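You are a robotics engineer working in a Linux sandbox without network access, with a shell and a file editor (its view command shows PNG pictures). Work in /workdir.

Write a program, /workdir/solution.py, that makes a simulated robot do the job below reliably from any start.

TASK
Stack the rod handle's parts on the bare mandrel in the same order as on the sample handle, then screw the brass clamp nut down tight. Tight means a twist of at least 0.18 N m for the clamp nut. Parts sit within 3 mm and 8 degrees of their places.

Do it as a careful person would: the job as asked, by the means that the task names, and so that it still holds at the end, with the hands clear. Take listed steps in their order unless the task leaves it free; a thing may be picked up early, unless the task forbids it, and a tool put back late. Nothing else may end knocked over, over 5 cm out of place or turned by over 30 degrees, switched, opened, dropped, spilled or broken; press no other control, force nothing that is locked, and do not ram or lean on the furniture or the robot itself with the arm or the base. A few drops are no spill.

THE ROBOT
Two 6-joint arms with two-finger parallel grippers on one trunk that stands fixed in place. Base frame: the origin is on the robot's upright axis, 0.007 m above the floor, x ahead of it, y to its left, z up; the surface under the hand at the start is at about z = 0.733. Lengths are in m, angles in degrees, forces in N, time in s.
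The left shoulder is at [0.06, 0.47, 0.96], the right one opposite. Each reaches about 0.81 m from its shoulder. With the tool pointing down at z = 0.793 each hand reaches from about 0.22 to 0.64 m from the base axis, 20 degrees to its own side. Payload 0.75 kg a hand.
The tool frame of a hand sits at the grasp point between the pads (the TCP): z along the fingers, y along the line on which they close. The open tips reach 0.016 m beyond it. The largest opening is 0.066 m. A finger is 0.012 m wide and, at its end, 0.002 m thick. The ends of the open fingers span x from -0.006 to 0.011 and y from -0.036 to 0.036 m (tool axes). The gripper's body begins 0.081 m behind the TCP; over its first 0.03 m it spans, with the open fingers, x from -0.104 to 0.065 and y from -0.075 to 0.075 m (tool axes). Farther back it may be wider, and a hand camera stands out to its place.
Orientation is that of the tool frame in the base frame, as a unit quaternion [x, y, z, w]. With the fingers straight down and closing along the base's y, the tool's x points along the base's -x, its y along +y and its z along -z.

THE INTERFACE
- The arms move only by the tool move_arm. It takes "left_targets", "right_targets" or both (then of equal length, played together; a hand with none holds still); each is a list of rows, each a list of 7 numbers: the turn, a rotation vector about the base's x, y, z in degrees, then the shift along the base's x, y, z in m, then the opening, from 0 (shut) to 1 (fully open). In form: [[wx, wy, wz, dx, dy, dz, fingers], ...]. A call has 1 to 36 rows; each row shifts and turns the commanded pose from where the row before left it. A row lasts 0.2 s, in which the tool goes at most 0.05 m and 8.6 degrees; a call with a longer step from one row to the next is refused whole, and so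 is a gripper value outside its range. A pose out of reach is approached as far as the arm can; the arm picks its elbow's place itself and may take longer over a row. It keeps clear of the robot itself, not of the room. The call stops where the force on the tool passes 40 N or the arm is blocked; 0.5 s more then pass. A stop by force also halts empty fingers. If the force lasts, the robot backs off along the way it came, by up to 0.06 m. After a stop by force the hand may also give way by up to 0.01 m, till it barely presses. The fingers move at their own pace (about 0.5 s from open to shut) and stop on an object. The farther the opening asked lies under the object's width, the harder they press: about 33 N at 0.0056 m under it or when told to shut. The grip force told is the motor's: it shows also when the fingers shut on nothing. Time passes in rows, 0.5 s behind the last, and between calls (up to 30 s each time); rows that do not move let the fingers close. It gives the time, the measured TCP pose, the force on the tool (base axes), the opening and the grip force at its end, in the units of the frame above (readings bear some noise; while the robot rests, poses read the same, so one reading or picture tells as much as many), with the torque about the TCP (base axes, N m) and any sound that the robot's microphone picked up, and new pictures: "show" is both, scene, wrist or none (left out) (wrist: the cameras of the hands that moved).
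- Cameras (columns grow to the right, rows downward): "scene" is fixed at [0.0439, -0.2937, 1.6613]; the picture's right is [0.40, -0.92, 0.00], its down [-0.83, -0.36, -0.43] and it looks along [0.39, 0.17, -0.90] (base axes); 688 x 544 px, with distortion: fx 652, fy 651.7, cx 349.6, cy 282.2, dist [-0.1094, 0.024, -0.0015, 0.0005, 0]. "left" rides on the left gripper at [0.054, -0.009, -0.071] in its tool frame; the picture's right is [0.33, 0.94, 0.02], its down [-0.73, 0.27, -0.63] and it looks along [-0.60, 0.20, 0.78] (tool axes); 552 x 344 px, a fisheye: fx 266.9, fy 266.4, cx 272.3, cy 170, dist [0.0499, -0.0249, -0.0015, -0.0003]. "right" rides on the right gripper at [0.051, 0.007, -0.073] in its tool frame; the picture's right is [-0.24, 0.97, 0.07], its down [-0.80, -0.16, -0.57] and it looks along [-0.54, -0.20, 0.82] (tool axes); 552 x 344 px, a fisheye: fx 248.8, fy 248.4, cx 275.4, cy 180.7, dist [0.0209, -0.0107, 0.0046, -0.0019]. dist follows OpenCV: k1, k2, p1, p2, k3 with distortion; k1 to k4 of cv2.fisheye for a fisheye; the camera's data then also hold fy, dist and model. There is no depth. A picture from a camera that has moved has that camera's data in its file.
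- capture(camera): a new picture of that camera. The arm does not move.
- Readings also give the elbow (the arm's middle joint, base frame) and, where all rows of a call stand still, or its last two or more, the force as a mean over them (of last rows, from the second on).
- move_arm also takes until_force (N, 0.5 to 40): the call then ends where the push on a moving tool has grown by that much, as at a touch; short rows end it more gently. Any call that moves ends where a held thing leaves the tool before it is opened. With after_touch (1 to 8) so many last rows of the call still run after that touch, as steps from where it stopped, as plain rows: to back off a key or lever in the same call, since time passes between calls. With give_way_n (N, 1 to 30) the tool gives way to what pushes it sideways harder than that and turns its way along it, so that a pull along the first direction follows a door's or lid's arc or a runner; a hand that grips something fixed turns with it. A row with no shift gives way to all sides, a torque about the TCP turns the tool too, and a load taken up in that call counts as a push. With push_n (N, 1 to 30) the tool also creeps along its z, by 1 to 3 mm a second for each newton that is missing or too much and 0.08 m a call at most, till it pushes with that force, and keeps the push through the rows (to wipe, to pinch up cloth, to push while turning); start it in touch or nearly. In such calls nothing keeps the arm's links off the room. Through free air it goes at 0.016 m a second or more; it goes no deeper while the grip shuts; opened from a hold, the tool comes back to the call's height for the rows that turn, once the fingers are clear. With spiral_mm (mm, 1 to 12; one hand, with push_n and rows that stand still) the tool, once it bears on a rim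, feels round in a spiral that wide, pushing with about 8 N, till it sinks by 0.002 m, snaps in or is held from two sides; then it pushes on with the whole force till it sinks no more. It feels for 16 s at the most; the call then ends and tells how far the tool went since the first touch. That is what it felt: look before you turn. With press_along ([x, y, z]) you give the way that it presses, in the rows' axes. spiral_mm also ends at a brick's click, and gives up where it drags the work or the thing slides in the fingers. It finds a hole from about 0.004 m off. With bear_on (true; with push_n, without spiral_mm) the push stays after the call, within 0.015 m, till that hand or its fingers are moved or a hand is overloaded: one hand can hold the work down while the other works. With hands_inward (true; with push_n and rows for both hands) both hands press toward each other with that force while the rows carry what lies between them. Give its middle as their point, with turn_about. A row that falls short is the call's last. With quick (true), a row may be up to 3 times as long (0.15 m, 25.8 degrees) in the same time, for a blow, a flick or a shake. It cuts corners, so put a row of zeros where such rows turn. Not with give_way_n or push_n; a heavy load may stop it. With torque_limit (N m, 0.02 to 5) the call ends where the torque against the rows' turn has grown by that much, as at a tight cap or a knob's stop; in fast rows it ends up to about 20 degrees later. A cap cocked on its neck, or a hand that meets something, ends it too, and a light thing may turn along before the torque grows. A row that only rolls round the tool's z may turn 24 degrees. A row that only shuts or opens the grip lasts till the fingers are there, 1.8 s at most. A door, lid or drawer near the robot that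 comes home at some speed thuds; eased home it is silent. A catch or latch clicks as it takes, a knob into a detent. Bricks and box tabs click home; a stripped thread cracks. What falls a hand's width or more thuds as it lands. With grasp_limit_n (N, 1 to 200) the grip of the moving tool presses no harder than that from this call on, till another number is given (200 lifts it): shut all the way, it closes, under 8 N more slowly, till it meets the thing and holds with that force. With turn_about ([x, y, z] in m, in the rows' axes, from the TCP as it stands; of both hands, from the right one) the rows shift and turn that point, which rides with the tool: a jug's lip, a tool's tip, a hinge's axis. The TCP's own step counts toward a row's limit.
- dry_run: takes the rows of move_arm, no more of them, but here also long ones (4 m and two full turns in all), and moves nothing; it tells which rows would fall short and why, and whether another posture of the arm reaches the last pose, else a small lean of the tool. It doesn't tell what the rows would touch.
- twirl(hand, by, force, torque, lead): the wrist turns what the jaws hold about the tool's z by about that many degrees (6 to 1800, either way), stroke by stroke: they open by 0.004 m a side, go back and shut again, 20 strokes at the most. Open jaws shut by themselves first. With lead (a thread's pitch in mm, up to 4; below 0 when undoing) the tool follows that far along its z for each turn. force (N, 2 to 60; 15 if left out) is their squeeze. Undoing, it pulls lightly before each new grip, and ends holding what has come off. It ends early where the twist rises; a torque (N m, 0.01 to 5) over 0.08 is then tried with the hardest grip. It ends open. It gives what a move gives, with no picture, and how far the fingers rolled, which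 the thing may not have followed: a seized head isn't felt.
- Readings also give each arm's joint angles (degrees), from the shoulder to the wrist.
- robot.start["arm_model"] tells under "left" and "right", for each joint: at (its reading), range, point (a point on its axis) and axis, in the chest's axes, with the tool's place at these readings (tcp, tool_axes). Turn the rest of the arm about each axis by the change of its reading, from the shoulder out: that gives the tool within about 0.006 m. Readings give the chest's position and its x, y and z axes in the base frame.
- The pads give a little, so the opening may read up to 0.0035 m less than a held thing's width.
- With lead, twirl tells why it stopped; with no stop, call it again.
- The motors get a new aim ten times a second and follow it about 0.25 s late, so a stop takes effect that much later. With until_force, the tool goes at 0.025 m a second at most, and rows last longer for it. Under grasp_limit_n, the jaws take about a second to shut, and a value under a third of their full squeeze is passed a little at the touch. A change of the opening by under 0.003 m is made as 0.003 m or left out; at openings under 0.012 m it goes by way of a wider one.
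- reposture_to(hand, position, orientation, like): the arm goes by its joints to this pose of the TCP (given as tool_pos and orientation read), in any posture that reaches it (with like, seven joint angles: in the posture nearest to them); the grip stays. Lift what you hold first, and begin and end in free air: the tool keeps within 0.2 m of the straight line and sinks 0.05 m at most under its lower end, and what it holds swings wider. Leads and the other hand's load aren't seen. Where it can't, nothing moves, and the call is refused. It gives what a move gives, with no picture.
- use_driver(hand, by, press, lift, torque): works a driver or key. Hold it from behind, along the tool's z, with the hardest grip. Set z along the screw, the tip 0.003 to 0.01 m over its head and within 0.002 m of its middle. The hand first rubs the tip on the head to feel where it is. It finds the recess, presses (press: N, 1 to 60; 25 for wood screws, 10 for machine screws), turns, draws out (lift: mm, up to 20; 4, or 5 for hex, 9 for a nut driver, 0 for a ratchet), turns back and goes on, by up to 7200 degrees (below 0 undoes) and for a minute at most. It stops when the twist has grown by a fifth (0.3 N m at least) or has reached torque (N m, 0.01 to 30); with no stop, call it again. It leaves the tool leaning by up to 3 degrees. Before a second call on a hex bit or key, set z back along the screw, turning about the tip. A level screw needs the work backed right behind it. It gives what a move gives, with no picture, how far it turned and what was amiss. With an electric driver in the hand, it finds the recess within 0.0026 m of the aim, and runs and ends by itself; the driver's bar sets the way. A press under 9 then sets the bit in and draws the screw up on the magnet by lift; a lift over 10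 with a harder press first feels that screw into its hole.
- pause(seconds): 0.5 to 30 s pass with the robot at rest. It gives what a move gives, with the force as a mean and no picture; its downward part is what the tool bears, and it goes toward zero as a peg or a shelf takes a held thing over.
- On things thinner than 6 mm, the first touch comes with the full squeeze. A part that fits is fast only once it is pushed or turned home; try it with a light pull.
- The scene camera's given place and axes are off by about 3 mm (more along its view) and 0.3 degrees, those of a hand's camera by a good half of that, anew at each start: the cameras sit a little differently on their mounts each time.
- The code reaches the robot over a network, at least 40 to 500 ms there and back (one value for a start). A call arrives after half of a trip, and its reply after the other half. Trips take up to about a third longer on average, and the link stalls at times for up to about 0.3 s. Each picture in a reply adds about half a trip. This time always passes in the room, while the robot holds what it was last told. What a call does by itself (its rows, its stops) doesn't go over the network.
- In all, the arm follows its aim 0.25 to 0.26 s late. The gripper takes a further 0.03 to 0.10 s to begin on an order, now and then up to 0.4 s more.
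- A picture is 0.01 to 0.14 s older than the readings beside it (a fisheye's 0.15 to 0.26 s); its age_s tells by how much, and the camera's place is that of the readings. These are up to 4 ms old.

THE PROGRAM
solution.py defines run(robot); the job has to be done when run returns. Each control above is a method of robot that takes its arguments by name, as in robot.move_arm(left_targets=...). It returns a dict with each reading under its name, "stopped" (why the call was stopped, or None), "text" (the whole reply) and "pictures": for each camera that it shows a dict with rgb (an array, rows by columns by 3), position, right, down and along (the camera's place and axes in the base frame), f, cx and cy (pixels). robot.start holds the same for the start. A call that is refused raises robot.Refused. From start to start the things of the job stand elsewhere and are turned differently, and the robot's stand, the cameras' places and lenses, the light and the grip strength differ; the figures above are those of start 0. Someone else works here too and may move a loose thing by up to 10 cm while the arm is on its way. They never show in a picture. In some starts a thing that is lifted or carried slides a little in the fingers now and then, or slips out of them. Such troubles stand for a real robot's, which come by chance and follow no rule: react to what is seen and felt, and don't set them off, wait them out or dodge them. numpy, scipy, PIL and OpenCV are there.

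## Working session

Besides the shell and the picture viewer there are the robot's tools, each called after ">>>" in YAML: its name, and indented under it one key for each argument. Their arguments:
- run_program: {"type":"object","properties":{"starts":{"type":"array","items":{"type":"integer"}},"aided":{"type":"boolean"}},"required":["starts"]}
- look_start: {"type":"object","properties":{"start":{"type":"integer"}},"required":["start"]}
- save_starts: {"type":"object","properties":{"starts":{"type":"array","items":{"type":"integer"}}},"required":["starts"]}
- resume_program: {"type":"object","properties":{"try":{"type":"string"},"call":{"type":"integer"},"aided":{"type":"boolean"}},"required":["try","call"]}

Start 0 reads:
time_s: 0.0
left_tool_pos: [0.346, 0.0763, 0.9964]
left_orientation: [0.0, 1.0, 0.006, -0.003]
left_force: [0.3, 0.7, 0.1]
left_moment: [0.01, -0.03, 0.01]
left_grip_width: 0.0659
left_finger_force: 0.2
left_joint angles: [54.0, 27.1, 0.0, 63.6, 0.0, 90.1, 53.9]
left_elbow: [0.1709, 0.317, 1.2]
right_tool_pos: [0.3519, -0.2254, 1.0186]
right_orientation: [0.0, 1.0, -0.002, -0.004]
right_force: [0.0, 0.2, -0.4]
right_moment: [0.0, -0.01, -0.01]
right_grip_width: 0.0659
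right_finger_force: 0.0
right_joint angles: [39.9, 4.9, 0.0, 91.8, 0.1, 83.9, 39.8]
right_elbow: [0.125, -0.4148, 1.2539]
chest position: [-0.0001, -0.0001, 0.96]
chest axes: [[1.0, 0.0, 0.0], [0.0, 1.0, 0.0], [0.0, 0.0, 1.0]]
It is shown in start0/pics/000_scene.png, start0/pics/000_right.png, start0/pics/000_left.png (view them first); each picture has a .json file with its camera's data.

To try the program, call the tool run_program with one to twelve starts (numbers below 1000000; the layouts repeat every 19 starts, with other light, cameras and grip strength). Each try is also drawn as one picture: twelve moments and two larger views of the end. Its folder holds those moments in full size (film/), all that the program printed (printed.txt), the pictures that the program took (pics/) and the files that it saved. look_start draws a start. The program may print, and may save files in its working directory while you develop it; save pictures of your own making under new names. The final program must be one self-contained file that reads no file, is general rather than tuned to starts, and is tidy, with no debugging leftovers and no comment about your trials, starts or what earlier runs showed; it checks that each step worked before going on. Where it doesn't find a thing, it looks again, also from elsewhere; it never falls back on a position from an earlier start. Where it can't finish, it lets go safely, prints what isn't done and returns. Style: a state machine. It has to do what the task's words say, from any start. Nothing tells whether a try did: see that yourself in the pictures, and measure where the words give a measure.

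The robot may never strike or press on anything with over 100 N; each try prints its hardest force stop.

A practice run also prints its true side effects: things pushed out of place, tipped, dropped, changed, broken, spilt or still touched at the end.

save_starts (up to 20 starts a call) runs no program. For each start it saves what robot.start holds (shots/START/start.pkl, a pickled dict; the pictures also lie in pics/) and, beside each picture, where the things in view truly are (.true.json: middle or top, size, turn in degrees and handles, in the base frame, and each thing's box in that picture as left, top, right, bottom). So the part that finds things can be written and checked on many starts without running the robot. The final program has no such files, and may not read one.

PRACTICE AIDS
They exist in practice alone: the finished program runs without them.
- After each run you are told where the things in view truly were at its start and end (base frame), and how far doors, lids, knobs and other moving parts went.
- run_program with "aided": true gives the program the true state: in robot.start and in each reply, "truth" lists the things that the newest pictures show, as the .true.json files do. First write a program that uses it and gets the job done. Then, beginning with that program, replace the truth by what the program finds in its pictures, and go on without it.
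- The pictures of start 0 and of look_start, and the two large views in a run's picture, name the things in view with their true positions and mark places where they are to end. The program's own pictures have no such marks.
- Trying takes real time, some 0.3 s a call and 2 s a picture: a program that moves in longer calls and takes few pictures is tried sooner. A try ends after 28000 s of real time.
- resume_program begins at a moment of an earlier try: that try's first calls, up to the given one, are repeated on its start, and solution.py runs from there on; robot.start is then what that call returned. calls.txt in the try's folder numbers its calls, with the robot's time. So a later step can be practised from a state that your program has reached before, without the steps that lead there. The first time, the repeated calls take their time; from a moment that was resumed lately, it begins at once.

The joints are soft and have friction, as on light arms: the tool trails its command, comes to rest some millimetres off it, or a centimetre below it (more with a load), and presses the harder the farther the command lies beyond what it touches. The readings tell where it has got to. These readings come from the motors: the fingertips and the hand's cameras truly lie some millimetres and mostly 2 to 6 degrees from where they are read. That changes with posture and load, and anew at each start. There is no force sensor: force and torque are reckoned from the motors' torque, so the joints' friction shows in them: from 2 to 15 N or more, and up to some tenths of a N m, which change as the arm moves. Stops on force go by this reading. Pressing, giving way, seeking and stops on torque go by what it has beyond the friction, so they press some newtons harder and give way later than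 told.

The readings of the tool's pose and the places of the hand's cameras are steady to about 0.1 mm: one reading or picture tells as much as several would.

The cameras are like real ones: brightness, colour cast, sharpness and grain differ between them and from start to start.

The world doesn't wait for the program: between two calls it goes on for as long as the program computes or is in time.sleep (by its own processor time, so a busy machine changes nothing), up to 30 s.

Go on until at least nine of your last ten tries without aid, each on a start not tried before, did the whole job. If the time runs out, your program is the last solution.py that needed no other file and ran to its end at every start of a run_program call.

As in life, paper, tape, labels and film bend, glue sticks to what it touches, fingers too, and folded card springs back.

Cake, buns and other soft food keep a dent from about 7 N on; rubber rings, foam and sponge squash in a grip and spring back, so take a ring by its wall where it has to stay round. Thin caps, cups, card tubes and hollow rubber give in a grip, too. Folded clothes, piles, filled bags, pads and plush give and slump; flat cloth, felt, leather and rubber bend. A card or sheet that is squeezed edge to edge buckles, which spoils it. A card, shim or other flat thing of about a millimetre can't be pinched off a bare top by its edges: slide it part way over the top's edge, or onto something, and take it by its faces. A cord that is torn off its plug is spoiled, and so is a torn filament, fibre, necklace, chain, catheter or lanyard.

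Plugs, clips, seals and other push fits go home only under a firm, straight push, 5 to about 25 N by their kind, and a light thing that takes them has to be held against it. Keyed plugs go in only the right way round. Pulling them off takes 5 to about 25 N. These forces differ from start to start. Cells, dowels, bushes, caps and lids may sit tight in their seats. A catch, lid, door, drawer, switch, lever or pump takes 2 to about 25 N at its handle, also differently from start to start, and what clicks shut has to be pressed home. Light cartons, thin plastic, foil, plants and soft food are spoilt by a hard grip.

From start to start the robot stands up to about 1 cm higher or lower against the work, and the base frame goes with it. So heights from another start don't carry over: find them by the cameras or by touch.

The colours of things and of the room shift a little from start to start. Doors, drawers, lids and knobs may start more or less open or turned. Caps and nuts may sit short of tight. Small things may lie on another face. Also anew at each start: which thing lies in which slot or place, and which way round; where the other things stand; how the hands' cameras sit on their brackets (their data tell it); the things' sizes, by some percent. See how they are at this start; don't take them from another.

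```bash
cd /workdir; ls -laR . | head -50; cat start0/pics/*.json; nproc; free -g; python3 -V; python3 -c "import cv2, scipy, numpy; print(cv2.__version__, scipy.__version__, numpy.__version__)"
```

```text
.:
total 16
drwxr-xr-x  4 agent agent 4096 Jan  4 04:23 .
drwxr-xr-x 22 root  root  4096 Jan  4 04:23 ..
drwxr-xr-x  2 agent agent 4096 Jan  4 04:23 pics
drwxr-xr-x  3 agent agent 4096 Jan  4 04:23 start0

./pics:
total 8
drwxr-xr-x 2 agent agent 4096 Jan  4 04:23 .
drwxr-xr-x 4 agent agent 4096 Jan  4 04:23 ..

./start0:
total 12
drwxr-xr-x 3 agent agent 4096 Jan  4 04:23 .
drwxr-xr-x 4 agent agent 4096 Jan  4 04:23 ..
drwxr-xr-x 2 agent agent 4096 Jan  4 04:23 pics

./start0/pics:
total 1088
drwxr-xr-x 2 agent agent   4096 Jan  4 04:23 .
drwxr-xr-x 3 agent agent   4096 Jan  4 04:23 ..
-rw-r--r-- 1 agent agent    275 Jan  1  1970 000_left.json
-rw-r--r-- 1 agent agent 279293 Jan  1  1970 000_left.png
-rw-r--r-- 1 agent agent    277 Jan  1  1970 000_right.json
-rw-r--r-- 1 agent agent 264880 Jan  1  1970 000_right.png
-rw-r--r-- 1 agent agent    277 Jan  1  1970 000_scene.json
-rw-r--r-- 1 agent agent 542431 Jan  1  1970 000_scene.png
{"position": [0.2927, 0.0663, 1.0676], "right": [-0.3346, 0.9423, -0.0037], "down": [0.7348, 0.2634, 0.6251], "along": [0.59, 0.2064, -0.7806], "f": 266.9, "cx": 272.3, "cy": 170.0, "fy": 266.4, "dist": [0.0499, -0.0249, -0.0015, -0.0003], "model": "fisheye", "age_s": 0.181}{"position": [0.3031, -0.2176, 1.0925], "right": [0.2419, 0.9673, -0.076], "down": [0.8086, -0.1576, 0.5668], "along": [0.5363, -0.1986, -0.8203], "f": 248.8, "cx": 275.4, "cy": 180.7, "fy": 248.4, "dist": [0.0209, -0.0107, 0.0046, -0.0019], "model": "fisheye", "age_s": 0.173}{"position": [0.0439, -0.2937, 1.6613], "right": [0.4027, -0.9154, 0.0], "down": [-0.8283, -0.3643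, -0.4257], "along": [0.3897, 0.1714, -0.9048], "f": 652.0, "cx": 349.6, "cy": 282.2, "fy": 651.7, "dist": [-0.1094, 0.024, -0.0015, 0.0005, 0], "model": "radial", "age_s": 0.062}2
               total        used        free      shared  buff/cache   available
Mem:               3           0           3           0           0           3
Swap:              0           0           0
Python 3.13.15
4.12.0 1.16.1 2.3.5
```

View /workdir/start0/pics/000_scene.png

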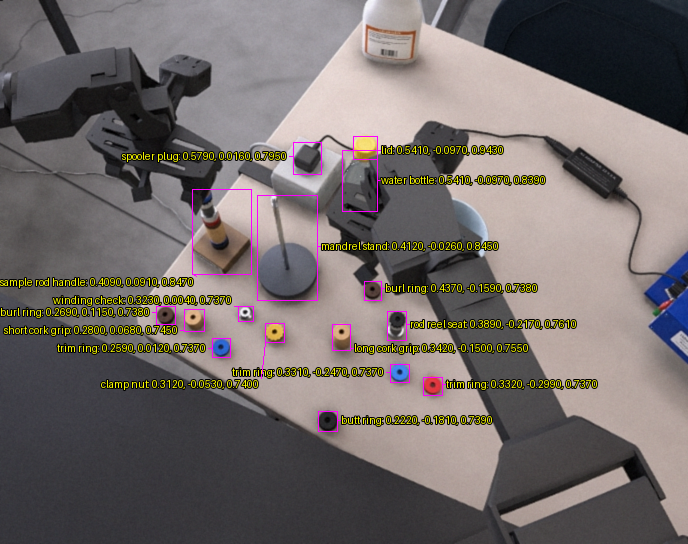

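View /workdir/start0/pics/000_right.png

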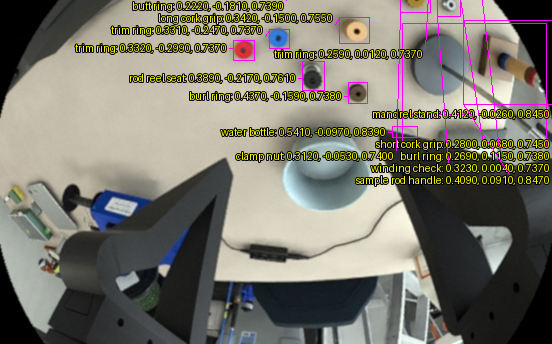

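View /workdir/start0/pics/000_left.png

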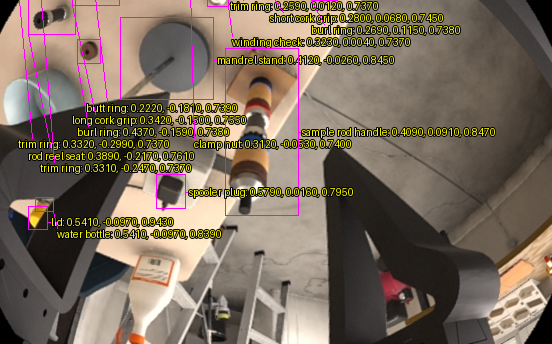

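>>> save_starts:
  starts: [0,1,2,3,4,5,6,7,8,9,10,11,12,13,14,15,16,17,18]

```text
shots/0: start.pkl, pics/000_scene.true.json, pics/000_right.true.json, pics/000_left.true.json
shots/1: start.pkl, pics/000_scene.true.json, pics/000_right.true.json, pics/000_left.true.json
shots/2: start.pkl, pics/000_scene.true.json, pics/000_right.true.json, pics/000_left.true.json
shots/3: start.pkl, pics/000_scene.true.json, pics/000_right.true.json, pics/000_left.true.json
shots/4: start.pkl, pics/000_scene.true.json, pics/000_right.true.json, pics/000_left.true.json
shots/5: start.pkl, pics/000_scene.true.json, pics/000_right.true.json, pics/000_left.true.json
shots/6: start.pkl, pics/000_scene.true.json, pics/000_right.true.json, pics/000_left.true.json
shots/7: start.pkl, pics/000_scene.true.json, pics/000_right.true.json, pics/000_left.true.json
shots/8: start.pkl, pics/000_scene.true.json, pics/000_right.true.json, pics/000_left.true.json
shots/9: start.pkl, pics/000_scene.true.json, pics/000_right.true.json, pics/000_left.true.json
shots/10: start.pkl, pics/000_scene.true.json, pics/000_right.true.json, pics/000_left.true.json
shots/11: start.pkl, pics/000_scene.true.json, pics/000_right.true.json, pics/000_left.true.json
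shots/12: start.pkl, pics/000_scene.true.json, pics/000_right.true.json, pics/000_left.true.json
shots/13: start.pkl, pics/000_scene.true.json, pics/000_right.true.json, pics/000_left.true.json
shots/14: start.pkl, pics/000_scene.true.json, pics/000_right.true.json, pics/000_left.true.json
shots/15: start.pkl, pics/000_scene.true.json, pics/000_right.true.json, pics/000_left.true.json
shots/16: start.pkl, pics/000_scene.true.json, pics/000_right.true.json, pics/000_left.true.json
shots/17: start.pkl, pics/000_scene.true.json, pics/000_right.true.json, pics/000_left.true.json
shots/18: start.pkl, pics/000_scene.true.json, pics/000_right.true.json, pics/000_left.true.json
```

```bash
cd /workdir; ls -R shots | head -40; cat shots/0/pics/*scene*.true.json
```

```text
shots:
0
1
10
11
12
13
14
15
16
17
18
2
3
4
5
6
7
8
9

shots/0:
pics
start.pkl

shots/0/pics:
000_left.json
000_left.png
000_left.true.json
000_right.json
000_right.png
000_right.true.json
000_scene.json
000_scene.png
000_scene.true.json

shots/1:
pics
start.pkl

{"time_s": 0.0, "things": [{"name": "mandrel stand", "centre": [0.412, -0.026, 0.845], "size": [0.093, 0.093, 0.225], "yaw": -83.0, "tilt": 0, "foot_top_z": [0.733, 0.958], "box": [257, 195, 317, 300]}, {"name": "butt ring", "centre": [0.222, -0.181, 0.739], "size": [0.028, 0.028, 0.013], "yaw": -4.0, "tilt": 0, "foot_top_z": [0.733, 0.746], "box": [318, 411, 337, 431]}, {"name": "trim ring", "centre": [0.259, 0.012, 0.737], "size": [0.026, 0.026, 0.007], "yaw": 38.0, "tilt": 0, "foot_top_z": [0.733, 0.74], "box": [212, 338, 230, 357]}, {"name": "long cork grip", "centre": [0.342, -0.15, 0.755], "size": [0.026, 0.026, 0.045], "yaw": -107.0, "tilt": 0, "foot_top_z": [0.733, 0.777], "box": [332, 324, 350, 350]}, {"name": "burl ring", "centre": [0.437,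 -0.159, 0.738], "size": [0.026, 0.026, 0.011], "yaw": 164.0, "tilt": 0, "foot_top_z": [0.733, 0.744], "box": [364, 281, 381, 300]}, {"name": "trim ring", "centre": [0.332, -0.299, 0.737], "size": [0.026, 0.026, 0.007], "yaw": 5.0, "tilt": 0, "foot_top_z": [0.733, 0.74], "box": [423, 377, 442, 395]}, {"name": "rod reel seat", "centre": [0.389, -0.217, 0.761], "size": [0.024, 0.024, 0.056], "yaw": 69.0, "tilt": 0, "foot_top_z": [0.733, 0.789], "box": [387, 311, 406, 340]}, {"name": "trim ring", "centre": [0.331, -0.247, 0.737], "size": [0.026, 0.026, 0.007], "yaw": -32.0, "tilt": 0, "foot_top_z": [0.733, 0.74], "box": [390, 364, 409, 382]}, {"name": "short cork grip", "centre": [0.28, 0.068, 0.745], "size": [0.026, 0.026, 0.024], "yaw": 4.0, "tilt": 0, "foot_top_z": [0.733, 0.757], "box": [184, 309, 204, 331]}, {"name": "burl ring", "centre": [0.269, 0.115, 0.738], "size": [0.026, 0.026, 0.011], "yaw": 107.0, "tilt": 0, "foot_top_z": [0.733, 0.744], "box": [156, 306, 175, 324]}, {"name": "winding check", "centre": [0.323, 0.004, 0.737], "size": [0.022, 0.022, 0.009], "yaw": -147.0, "tilt": 0, "foot_top_z": [0.733, 0.742], "box": [238, 306, 253, 321]}, {"name": "clamp nut", "centre": [0.312, -0.053, 0.74], "size": [0.027, 0.027, 0.014], "yaw": -22.0, "tilt": 0, "foot_top_z": [0.733, 0.747], "box": [265, 323, 284, 342]}, {"name": "sample rod handle", "centre": [0.409, 0.091, 0.847], "size": [0.067, 0.067, 0.228], "yaw": -101.0, "tilt": 0, "foot_top_z": [0.733, 0.961], "box": [192, 189, 251, 274]}, {"name": "lid", "centre": [0.541, -0.097, 0.943], "size": [0.032, 0.032, 0.013], "yaw": -94.0, "tilt": 0, "foot_top_z": [0.936, 0.949], "box": [353, 136, 377, 159]}, {"name": "water bottle", "centre": [0.541, -0.097, 0.839], "size": [0.064, 0.064, 0.213], "yaw": -94.0, "tilt": 0,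 "foot_top_z": [0.733, 0.946], "box": [342, 150, 377, 211]}, {"name": "spooler plug", "centre": [0.579, 0.016, 0.795], "size": [0.034, 0.036, 0.045], "yaw": -96.0, "tilt": 0, "foot_top_z": [0.772, 0.817], "box": [293, 142, 321, 174]}]}
```

```bash
cd /workdir; cat > dump.py <<'E'
import pickle, json
s=pickle.load(open('shots/0/start.pkl','rb'))
for k,v in s.items():
    if k=='pictures':
        for c,p in v.items(): print(c,{a:(b.shape if hasattr(b,'shape') else b) for a,b in p.items()})
    else: print(k,repr(v))
for i in range(19):
    print('---',i)
    T={}
    for c in ['scene','left','right']:
        t=json.load(open(f'shots/{i}/pics/000_{c}.true.json'))
        for x in t['things']:
            T.setdefault((x['name'],tuple(x['centre'])),(x,[]))[1].append(c[0])
    for x,c in T.values(): print(f"{x['name']:20s}",x['centre'],x['size'],x['yaw'],x['tilt'],x['foot_top_z'],''.join(c),{k:v for k,v in x.items() if k not in('name','centre','size','yaw','tilt','foot_top_z','box')} or '')
E
python3 dump.py | head -170
```

```text
stopped None
text 'time_s: 0.0\nleft_tool_pos: [0.346, 0.0763, 0.9964]\nleft_orientation: [0.0, 1.0, 0.006, -0.003]\nleft_force: [0.3, 0.7, 0.1]\nleft_moment: [0.01, -0.03, 0.01]\nleft_grip_width: 0.0659\nleft_finger_force: 0.2\nleft_joint angles: [54.0, 27.1, 0.0, 63.6, 0.0, 90.1, 53.9]\nleft_elbow: [0.1709, 0.317, 1.2]\nright_tool_pos: [0.3519, -0.2254, 1.0186]\nright_orientation: [0.0, 1.0, -0.002, -0.004]\nright_force: [0.0, 0.2, -0.4]\nright_moment: [0.0, -0.01, -0.01]\nright_grip_width: 0.0659\nright_finger_force: 0.0\nright_joint angles: [39.9, 4.9, 0.0, 91.8, 0.1, 83.9, 39.8]\nright_elbow: [0.125, -0.4148, 1.2539]\nchest position: [-0.0001, -0.0001, 0.96]\nchest axes: [[1.0, 0.0, 0.0], [0.0, 1.0, 0.0], [0.0, 0.0, 1.0]]'
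time_s 0.0
left_tool_pos [0.346, 0.0763, 0.9964]
left_orientation [0.0, 1.0, 0.006, -0.003]
left_force [0.3, 0.7, 0.1]
left_moment [0.01, -0.03, 0.01]
left_grip_width 0.0659
left_finger_force 0.2
left_joint angles [54.0, 27.1, 0.0, 63.6, 0.0, 90.1, 53.9]
left_elbow [0.1709, 0.317, 1.2]
right_tool_pos [0.3519, -0.2254, 1.0186]
right_orientation [0.0, 1.0, -0.002, -0.004]
right_force [0.0, 0.2, -0.4]
right_moment [0.0, -0.01, -0.01]
right_grip_width 0.0659
right_finger_force 0.0
right_joint angles [39.9, 4.9, 0.0, 91.8, 0.1, 83.9, 39.8]
right_elbow [0.125, -0.4148, 1.2539]
chest position [-0.0001, -0.0001, 0.96]
chest axes [[1.0, 0.0, 0.0], [0.0, 1.0, 0.0], [0.0, 0.0, 1.0]]
scene {'position': (3,), 'right': (3,), 'down': (3,), 'along': (3,), 'f': 652.0, 'cx': 349.6, 'cy': 282.2, 'fy': 651.7, 'dist': (5,), 'model': 'radial', 'age_s': 0.062, 'rgb': (544, 688, 3)}
right {'position': (3,), 'right': (3,), 'down': (3,), 'along': (3,), 'f': 248.8, 'cx': 275.4, 'cy': 180.7, 'fy': 248.4, 'dist': (4,), 'model': 'fisheye', 'age_s': 0.173, 'rgb': (344, 552, 3)}
left {'position': (3,), 'right': (3,), 'down': (3,), 'along': (3,), 'f': 266.9, 'cx': 272.3, 'cy': 170.0, 'fy': 266.4, 'dist': (4,), 'model': 'fisheye', 'age_s': 0.181, 'rgb': (344, 552, 3)}
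arm_model {'left': {'at': [54.01, 27.1, 0.0, 63.63, -0.03, 90.15, 53.93], 'range': [[-175.0, 175.0], [-104.0, 70.0], [0.0, 0.0], [2.0, 178.0], [-175.0, 175.0], [-105.0, 126.0], [-175.0, 175.0]], 'point': [[0.06, 0.47, -0.048], [0.06, 0.47, 0.0], [0.06, 0.47, 0.0], [0.1715, 0.3165, 0.2399], [0.289, 0.1547, 0.2374], [0.3477, 0.0738, 0.2361], [0.3468, 0.0751, 0.1314]], 'axis': [[0.0, 0.0, -1.0], [0.8091, 0.5876, 0.0], [0.0, 0.0, 0.0], [0.8091, 0.5876, 0.0], [-0.5876, 0.8091, 0.0128], [0.8091, 0.5876, 0.0006], [0.0086, -0.0128, 0.9999]], 'slides': [False, False, False, False, False, False, False], 'tcp': [0.3461, 0.0764, 0.0364], 'tool_axes': [[-1.0, 0.0005, 0.0078], [0.0006, 0.9999, 0.0128], [-0.0078, 0.0128, -0.9999]]}, 'right': {'at': [39.93, 4.93, 0.0, 91.83, 0.11, 83.87, 39.83], 'range': [[-175.0, 175.0], [-104.0, 70.0], [0.0, 0.0], [2.0, 178.0], [-175.0, 175.0], [-105.0, 126.0], [-175.0, 175.0]], 'point': [[0.06, -0.47, -0.0481], [0.06, -0.47, 0.0], [0.06, -0.47, 0.0], [0.1253, -0.4154, 0.2938], [0.2776, -0.2879, 0.2702], [0.3537, -0.2241, 0.2585], [0.3527, -0.2247, 0.1537]], 'axis': [[0.0, 0.0, 1.0], [-0.6419, 0.7668, 0.0], [0.0, 0.0, 0.0], [-0.6419, 0.7668, 0.0], [0.7615, 0.6374, -0.1177], [-0.6417, 0.7669, 0.0018], [-0.0097, -0.0057, -0.9999]], 'slides': [False, False, False, False, False, False, False], 'tcp': [0.3519, -0.2253, 0.0587], 'tool_axes': [[-1.0, -0.0007, 0.0089], [-0.0007, 1.0, -0.0057], [-0.0089, -0.0057, -0.9999]]}}
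--- 0
mandrel stand        [0.412, -0.026, 0.845] [0.093, 0.093, 0.225] -83.0 0 [0.733, 0.958] slr 
butt ring            [0.222, -0.181, 0.739] [0.028, 0.028, 0.013] -4.0 0 [0.733, 0.746] slr 
trim ring            [0.259, 0.012, 0.737] [0.026, 0.026, 0.007] 38.0 0 [0.733, 0.74] slr 
long cork grip       [0.342, -0.15, 0.755] [0.026, 0.026, 0.045] -107.0 0 [0.733, 0.777] slr 
burl ring            [0.437, -0.159, 0.738] [0.026, 0.026, 0.011] 164.0 0 [0.733, 0.744] slr 
trim ring            [0.332, -0.299, 0.737] [0.026, 0.026, 0.007] 5.0 0 [0.733, 0.74] slr 
rod reel seat        [0.389, -0.217, 0.761] [0.024, 0.024, 0.056] 69.0 0 [0.733, 0.789] slr 
trim ring            [0.331, -0.247, 0.737] [0.026, 0.026, 0.007] -32.0 0 [0.733, 0.74] slr 
short cork grip      [0.28, 0.068, 0.745] [0.026, 0.026, 0.024] 4.0 0 [0.733, 0.757] slr 
burl ring            [0.269, 0.115, 0.738] [0.026, 0.026, 0.011] 107.0 0 [0.733, 0.744] slr 
winding check        [0.323, 0.004, 0.737] [0.022, 0.022, 0.009] -147.0 0 [0.733, 0.742] slr 
clamp nut            [0.312, -0.053, 0.74] [0.027, 0.027, 0.014] -22.0 0 [0.733, 0.747] slr 
sample rod handle    [0.409, 0.091, 0.847] [0.067, 0.067, 0.228] -101.0 0 [0.733, 0.961] slr 
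lid                  [0.541, -0.097, 0.943] [0.032, 0.032, 0.013] -94.0 0 [0.936, 0.949] slr 
water bottle         [0.541, -0.097, 0.839] [0.064, 0.064, 0.213] -94.0 0 [0.733, 0.946] slr 
spooler plug         [0.579, 0.016, 0.795] [0.034, 0.036, 0.045] -96.0 0 [0.772, 0.817] slr 
--- 1
mandrel stand        [0.495, -0.032, 0.851] [0.093, 0.093, 0.224] -100.0 0 [0.739, 0.963] slr 
butt ring            [0.403, -0.186, 0.745] [0.028, 0.028, 0.013] 86.0 0 [0.739, 0.752] slr 
trim ring            [0.416, 0.036, 0.743] [0.026, 0.026, 0.007] -79.0 0 [0.739, 0.746] slr 
long cork grip       [0.374, -0.03, 0.761] [0.026, 0.026, 0.045] -119.0 0 [0.739, 0.783] slr 
burl ring            [0.414, -0.073, 0.744] [0.026, 0.026, 0.011] -5.0 0 [0.739, 0.75] slr 
trim ring            [0.399, -0.286, 0.743] [0.026, 0.026, 0.007] -75.0 0 [0.739, 0.746] slr 
rod reel seat        [0.453, -0.29, 0.767] [0.024, 0.024, 0.056] -1.0 0 [0.739, 0.795] slr 
trim ring            [0.452, -0.131, 0.743] [0.026, 0.026, 0.007] 85.0 0 [0.739, 0.746] slr 
short cork grip      [0.48, 0.049, 0.751] [0.026, 0.026, 0.024] -9.0 0 [0.739, 0.763] slr 
burl ring            [0.457, -0.187, 0.744] [0.026, 0.026, 0.011] -167.0 0 [0.739, 0.75] slr 
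winding check        [0.524, -0.181, 0.744] [0.022, 0.022, 0.009] -33.0 0 [0.739, 0.748] slr 
clamp nut            [0.346, -0.112, 0.746] [0.027, 0.027, 0.014] -76.0 0 [0.739, 0.753] slr 
sample rod handle    [0.531, 0.113, 0.853] [0.067, 0.067, 0.227] -87.0 0 [0.739, 0.966] slr 
lid                  [0.608, -0.029, 0.949] [0.032, 0.032, 0.013] -99.0 0 [0.942, 0.955] slr 
water bottle         [0.608, -0.029, 0.845] [0.064, 0.064, 0.213] -99.0 0 [0.739, 0.952] slr Traceback (most recent call last):
  File "/workdir/dump.py", line 14, in <module>
    for x,c in T.values(): print(f"{x['name']:20s}",x['centre'],x['size'],x['yaw'],x['tilt'],x['foot_top_z'],''.join(c),{k:v for k,v in x.items() if k not in('name','centre','size','yaw','tilt','foot_top_z','box')} or '')
                                                                ~^^^^^^^^
KeyError: 'size'
```

```bash
cd /workdir; cat > mont.py <<'E'
import cv2, numpy as np, sys
def mont(files,cols,out,scale=1.0,labels=None):
    ims=[cv2.imread(f) if isinstance(f,str) else f for f in files]
    ims=[cv2.resize(i,None,fx=scale,fy=scale,interpolation=cv2.INTER_CUBIC if scale>1 else cv2.INTER_AREA) for i in ims]
    h=max(i.shape[0] for i in ims); w=max(i.shape[1] for i in ims)
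    rows=(len(ims)+cols-1)//cols
    M=np.zeros((rows*h,cols*w,3),np.uint8)
    for k,i in enumerate(ims):
        i=i.copy()
        if labels: cv2.putText(i,str(labels[k]),(3,14),0,0.5,(0,255,0),1)
        M[k//cols*h:k//cols*h+i.shape[0],k%cols*w:k%cols*w+i.shape[1]]=i
    cv2.imwrite(out,M)
E
mkdir -p v; python3 -c "
from mont import *
mont([f'shots/{i}/pics/000_scene.png' for i in range(0,6)],3,'v/a.png',1,list(range(0,6)))
mont([f'shots/{i}/pics/000_scene.png' for i in range(6,12)],3,'v/b.png',1,list(range(6,12)))
mont([f'shots/{i}/pics/000_scene.png' for i in range(12,19)],4,'v/c.png',0.75,list(range(12,19)))
"
```

```text
(no output)
```

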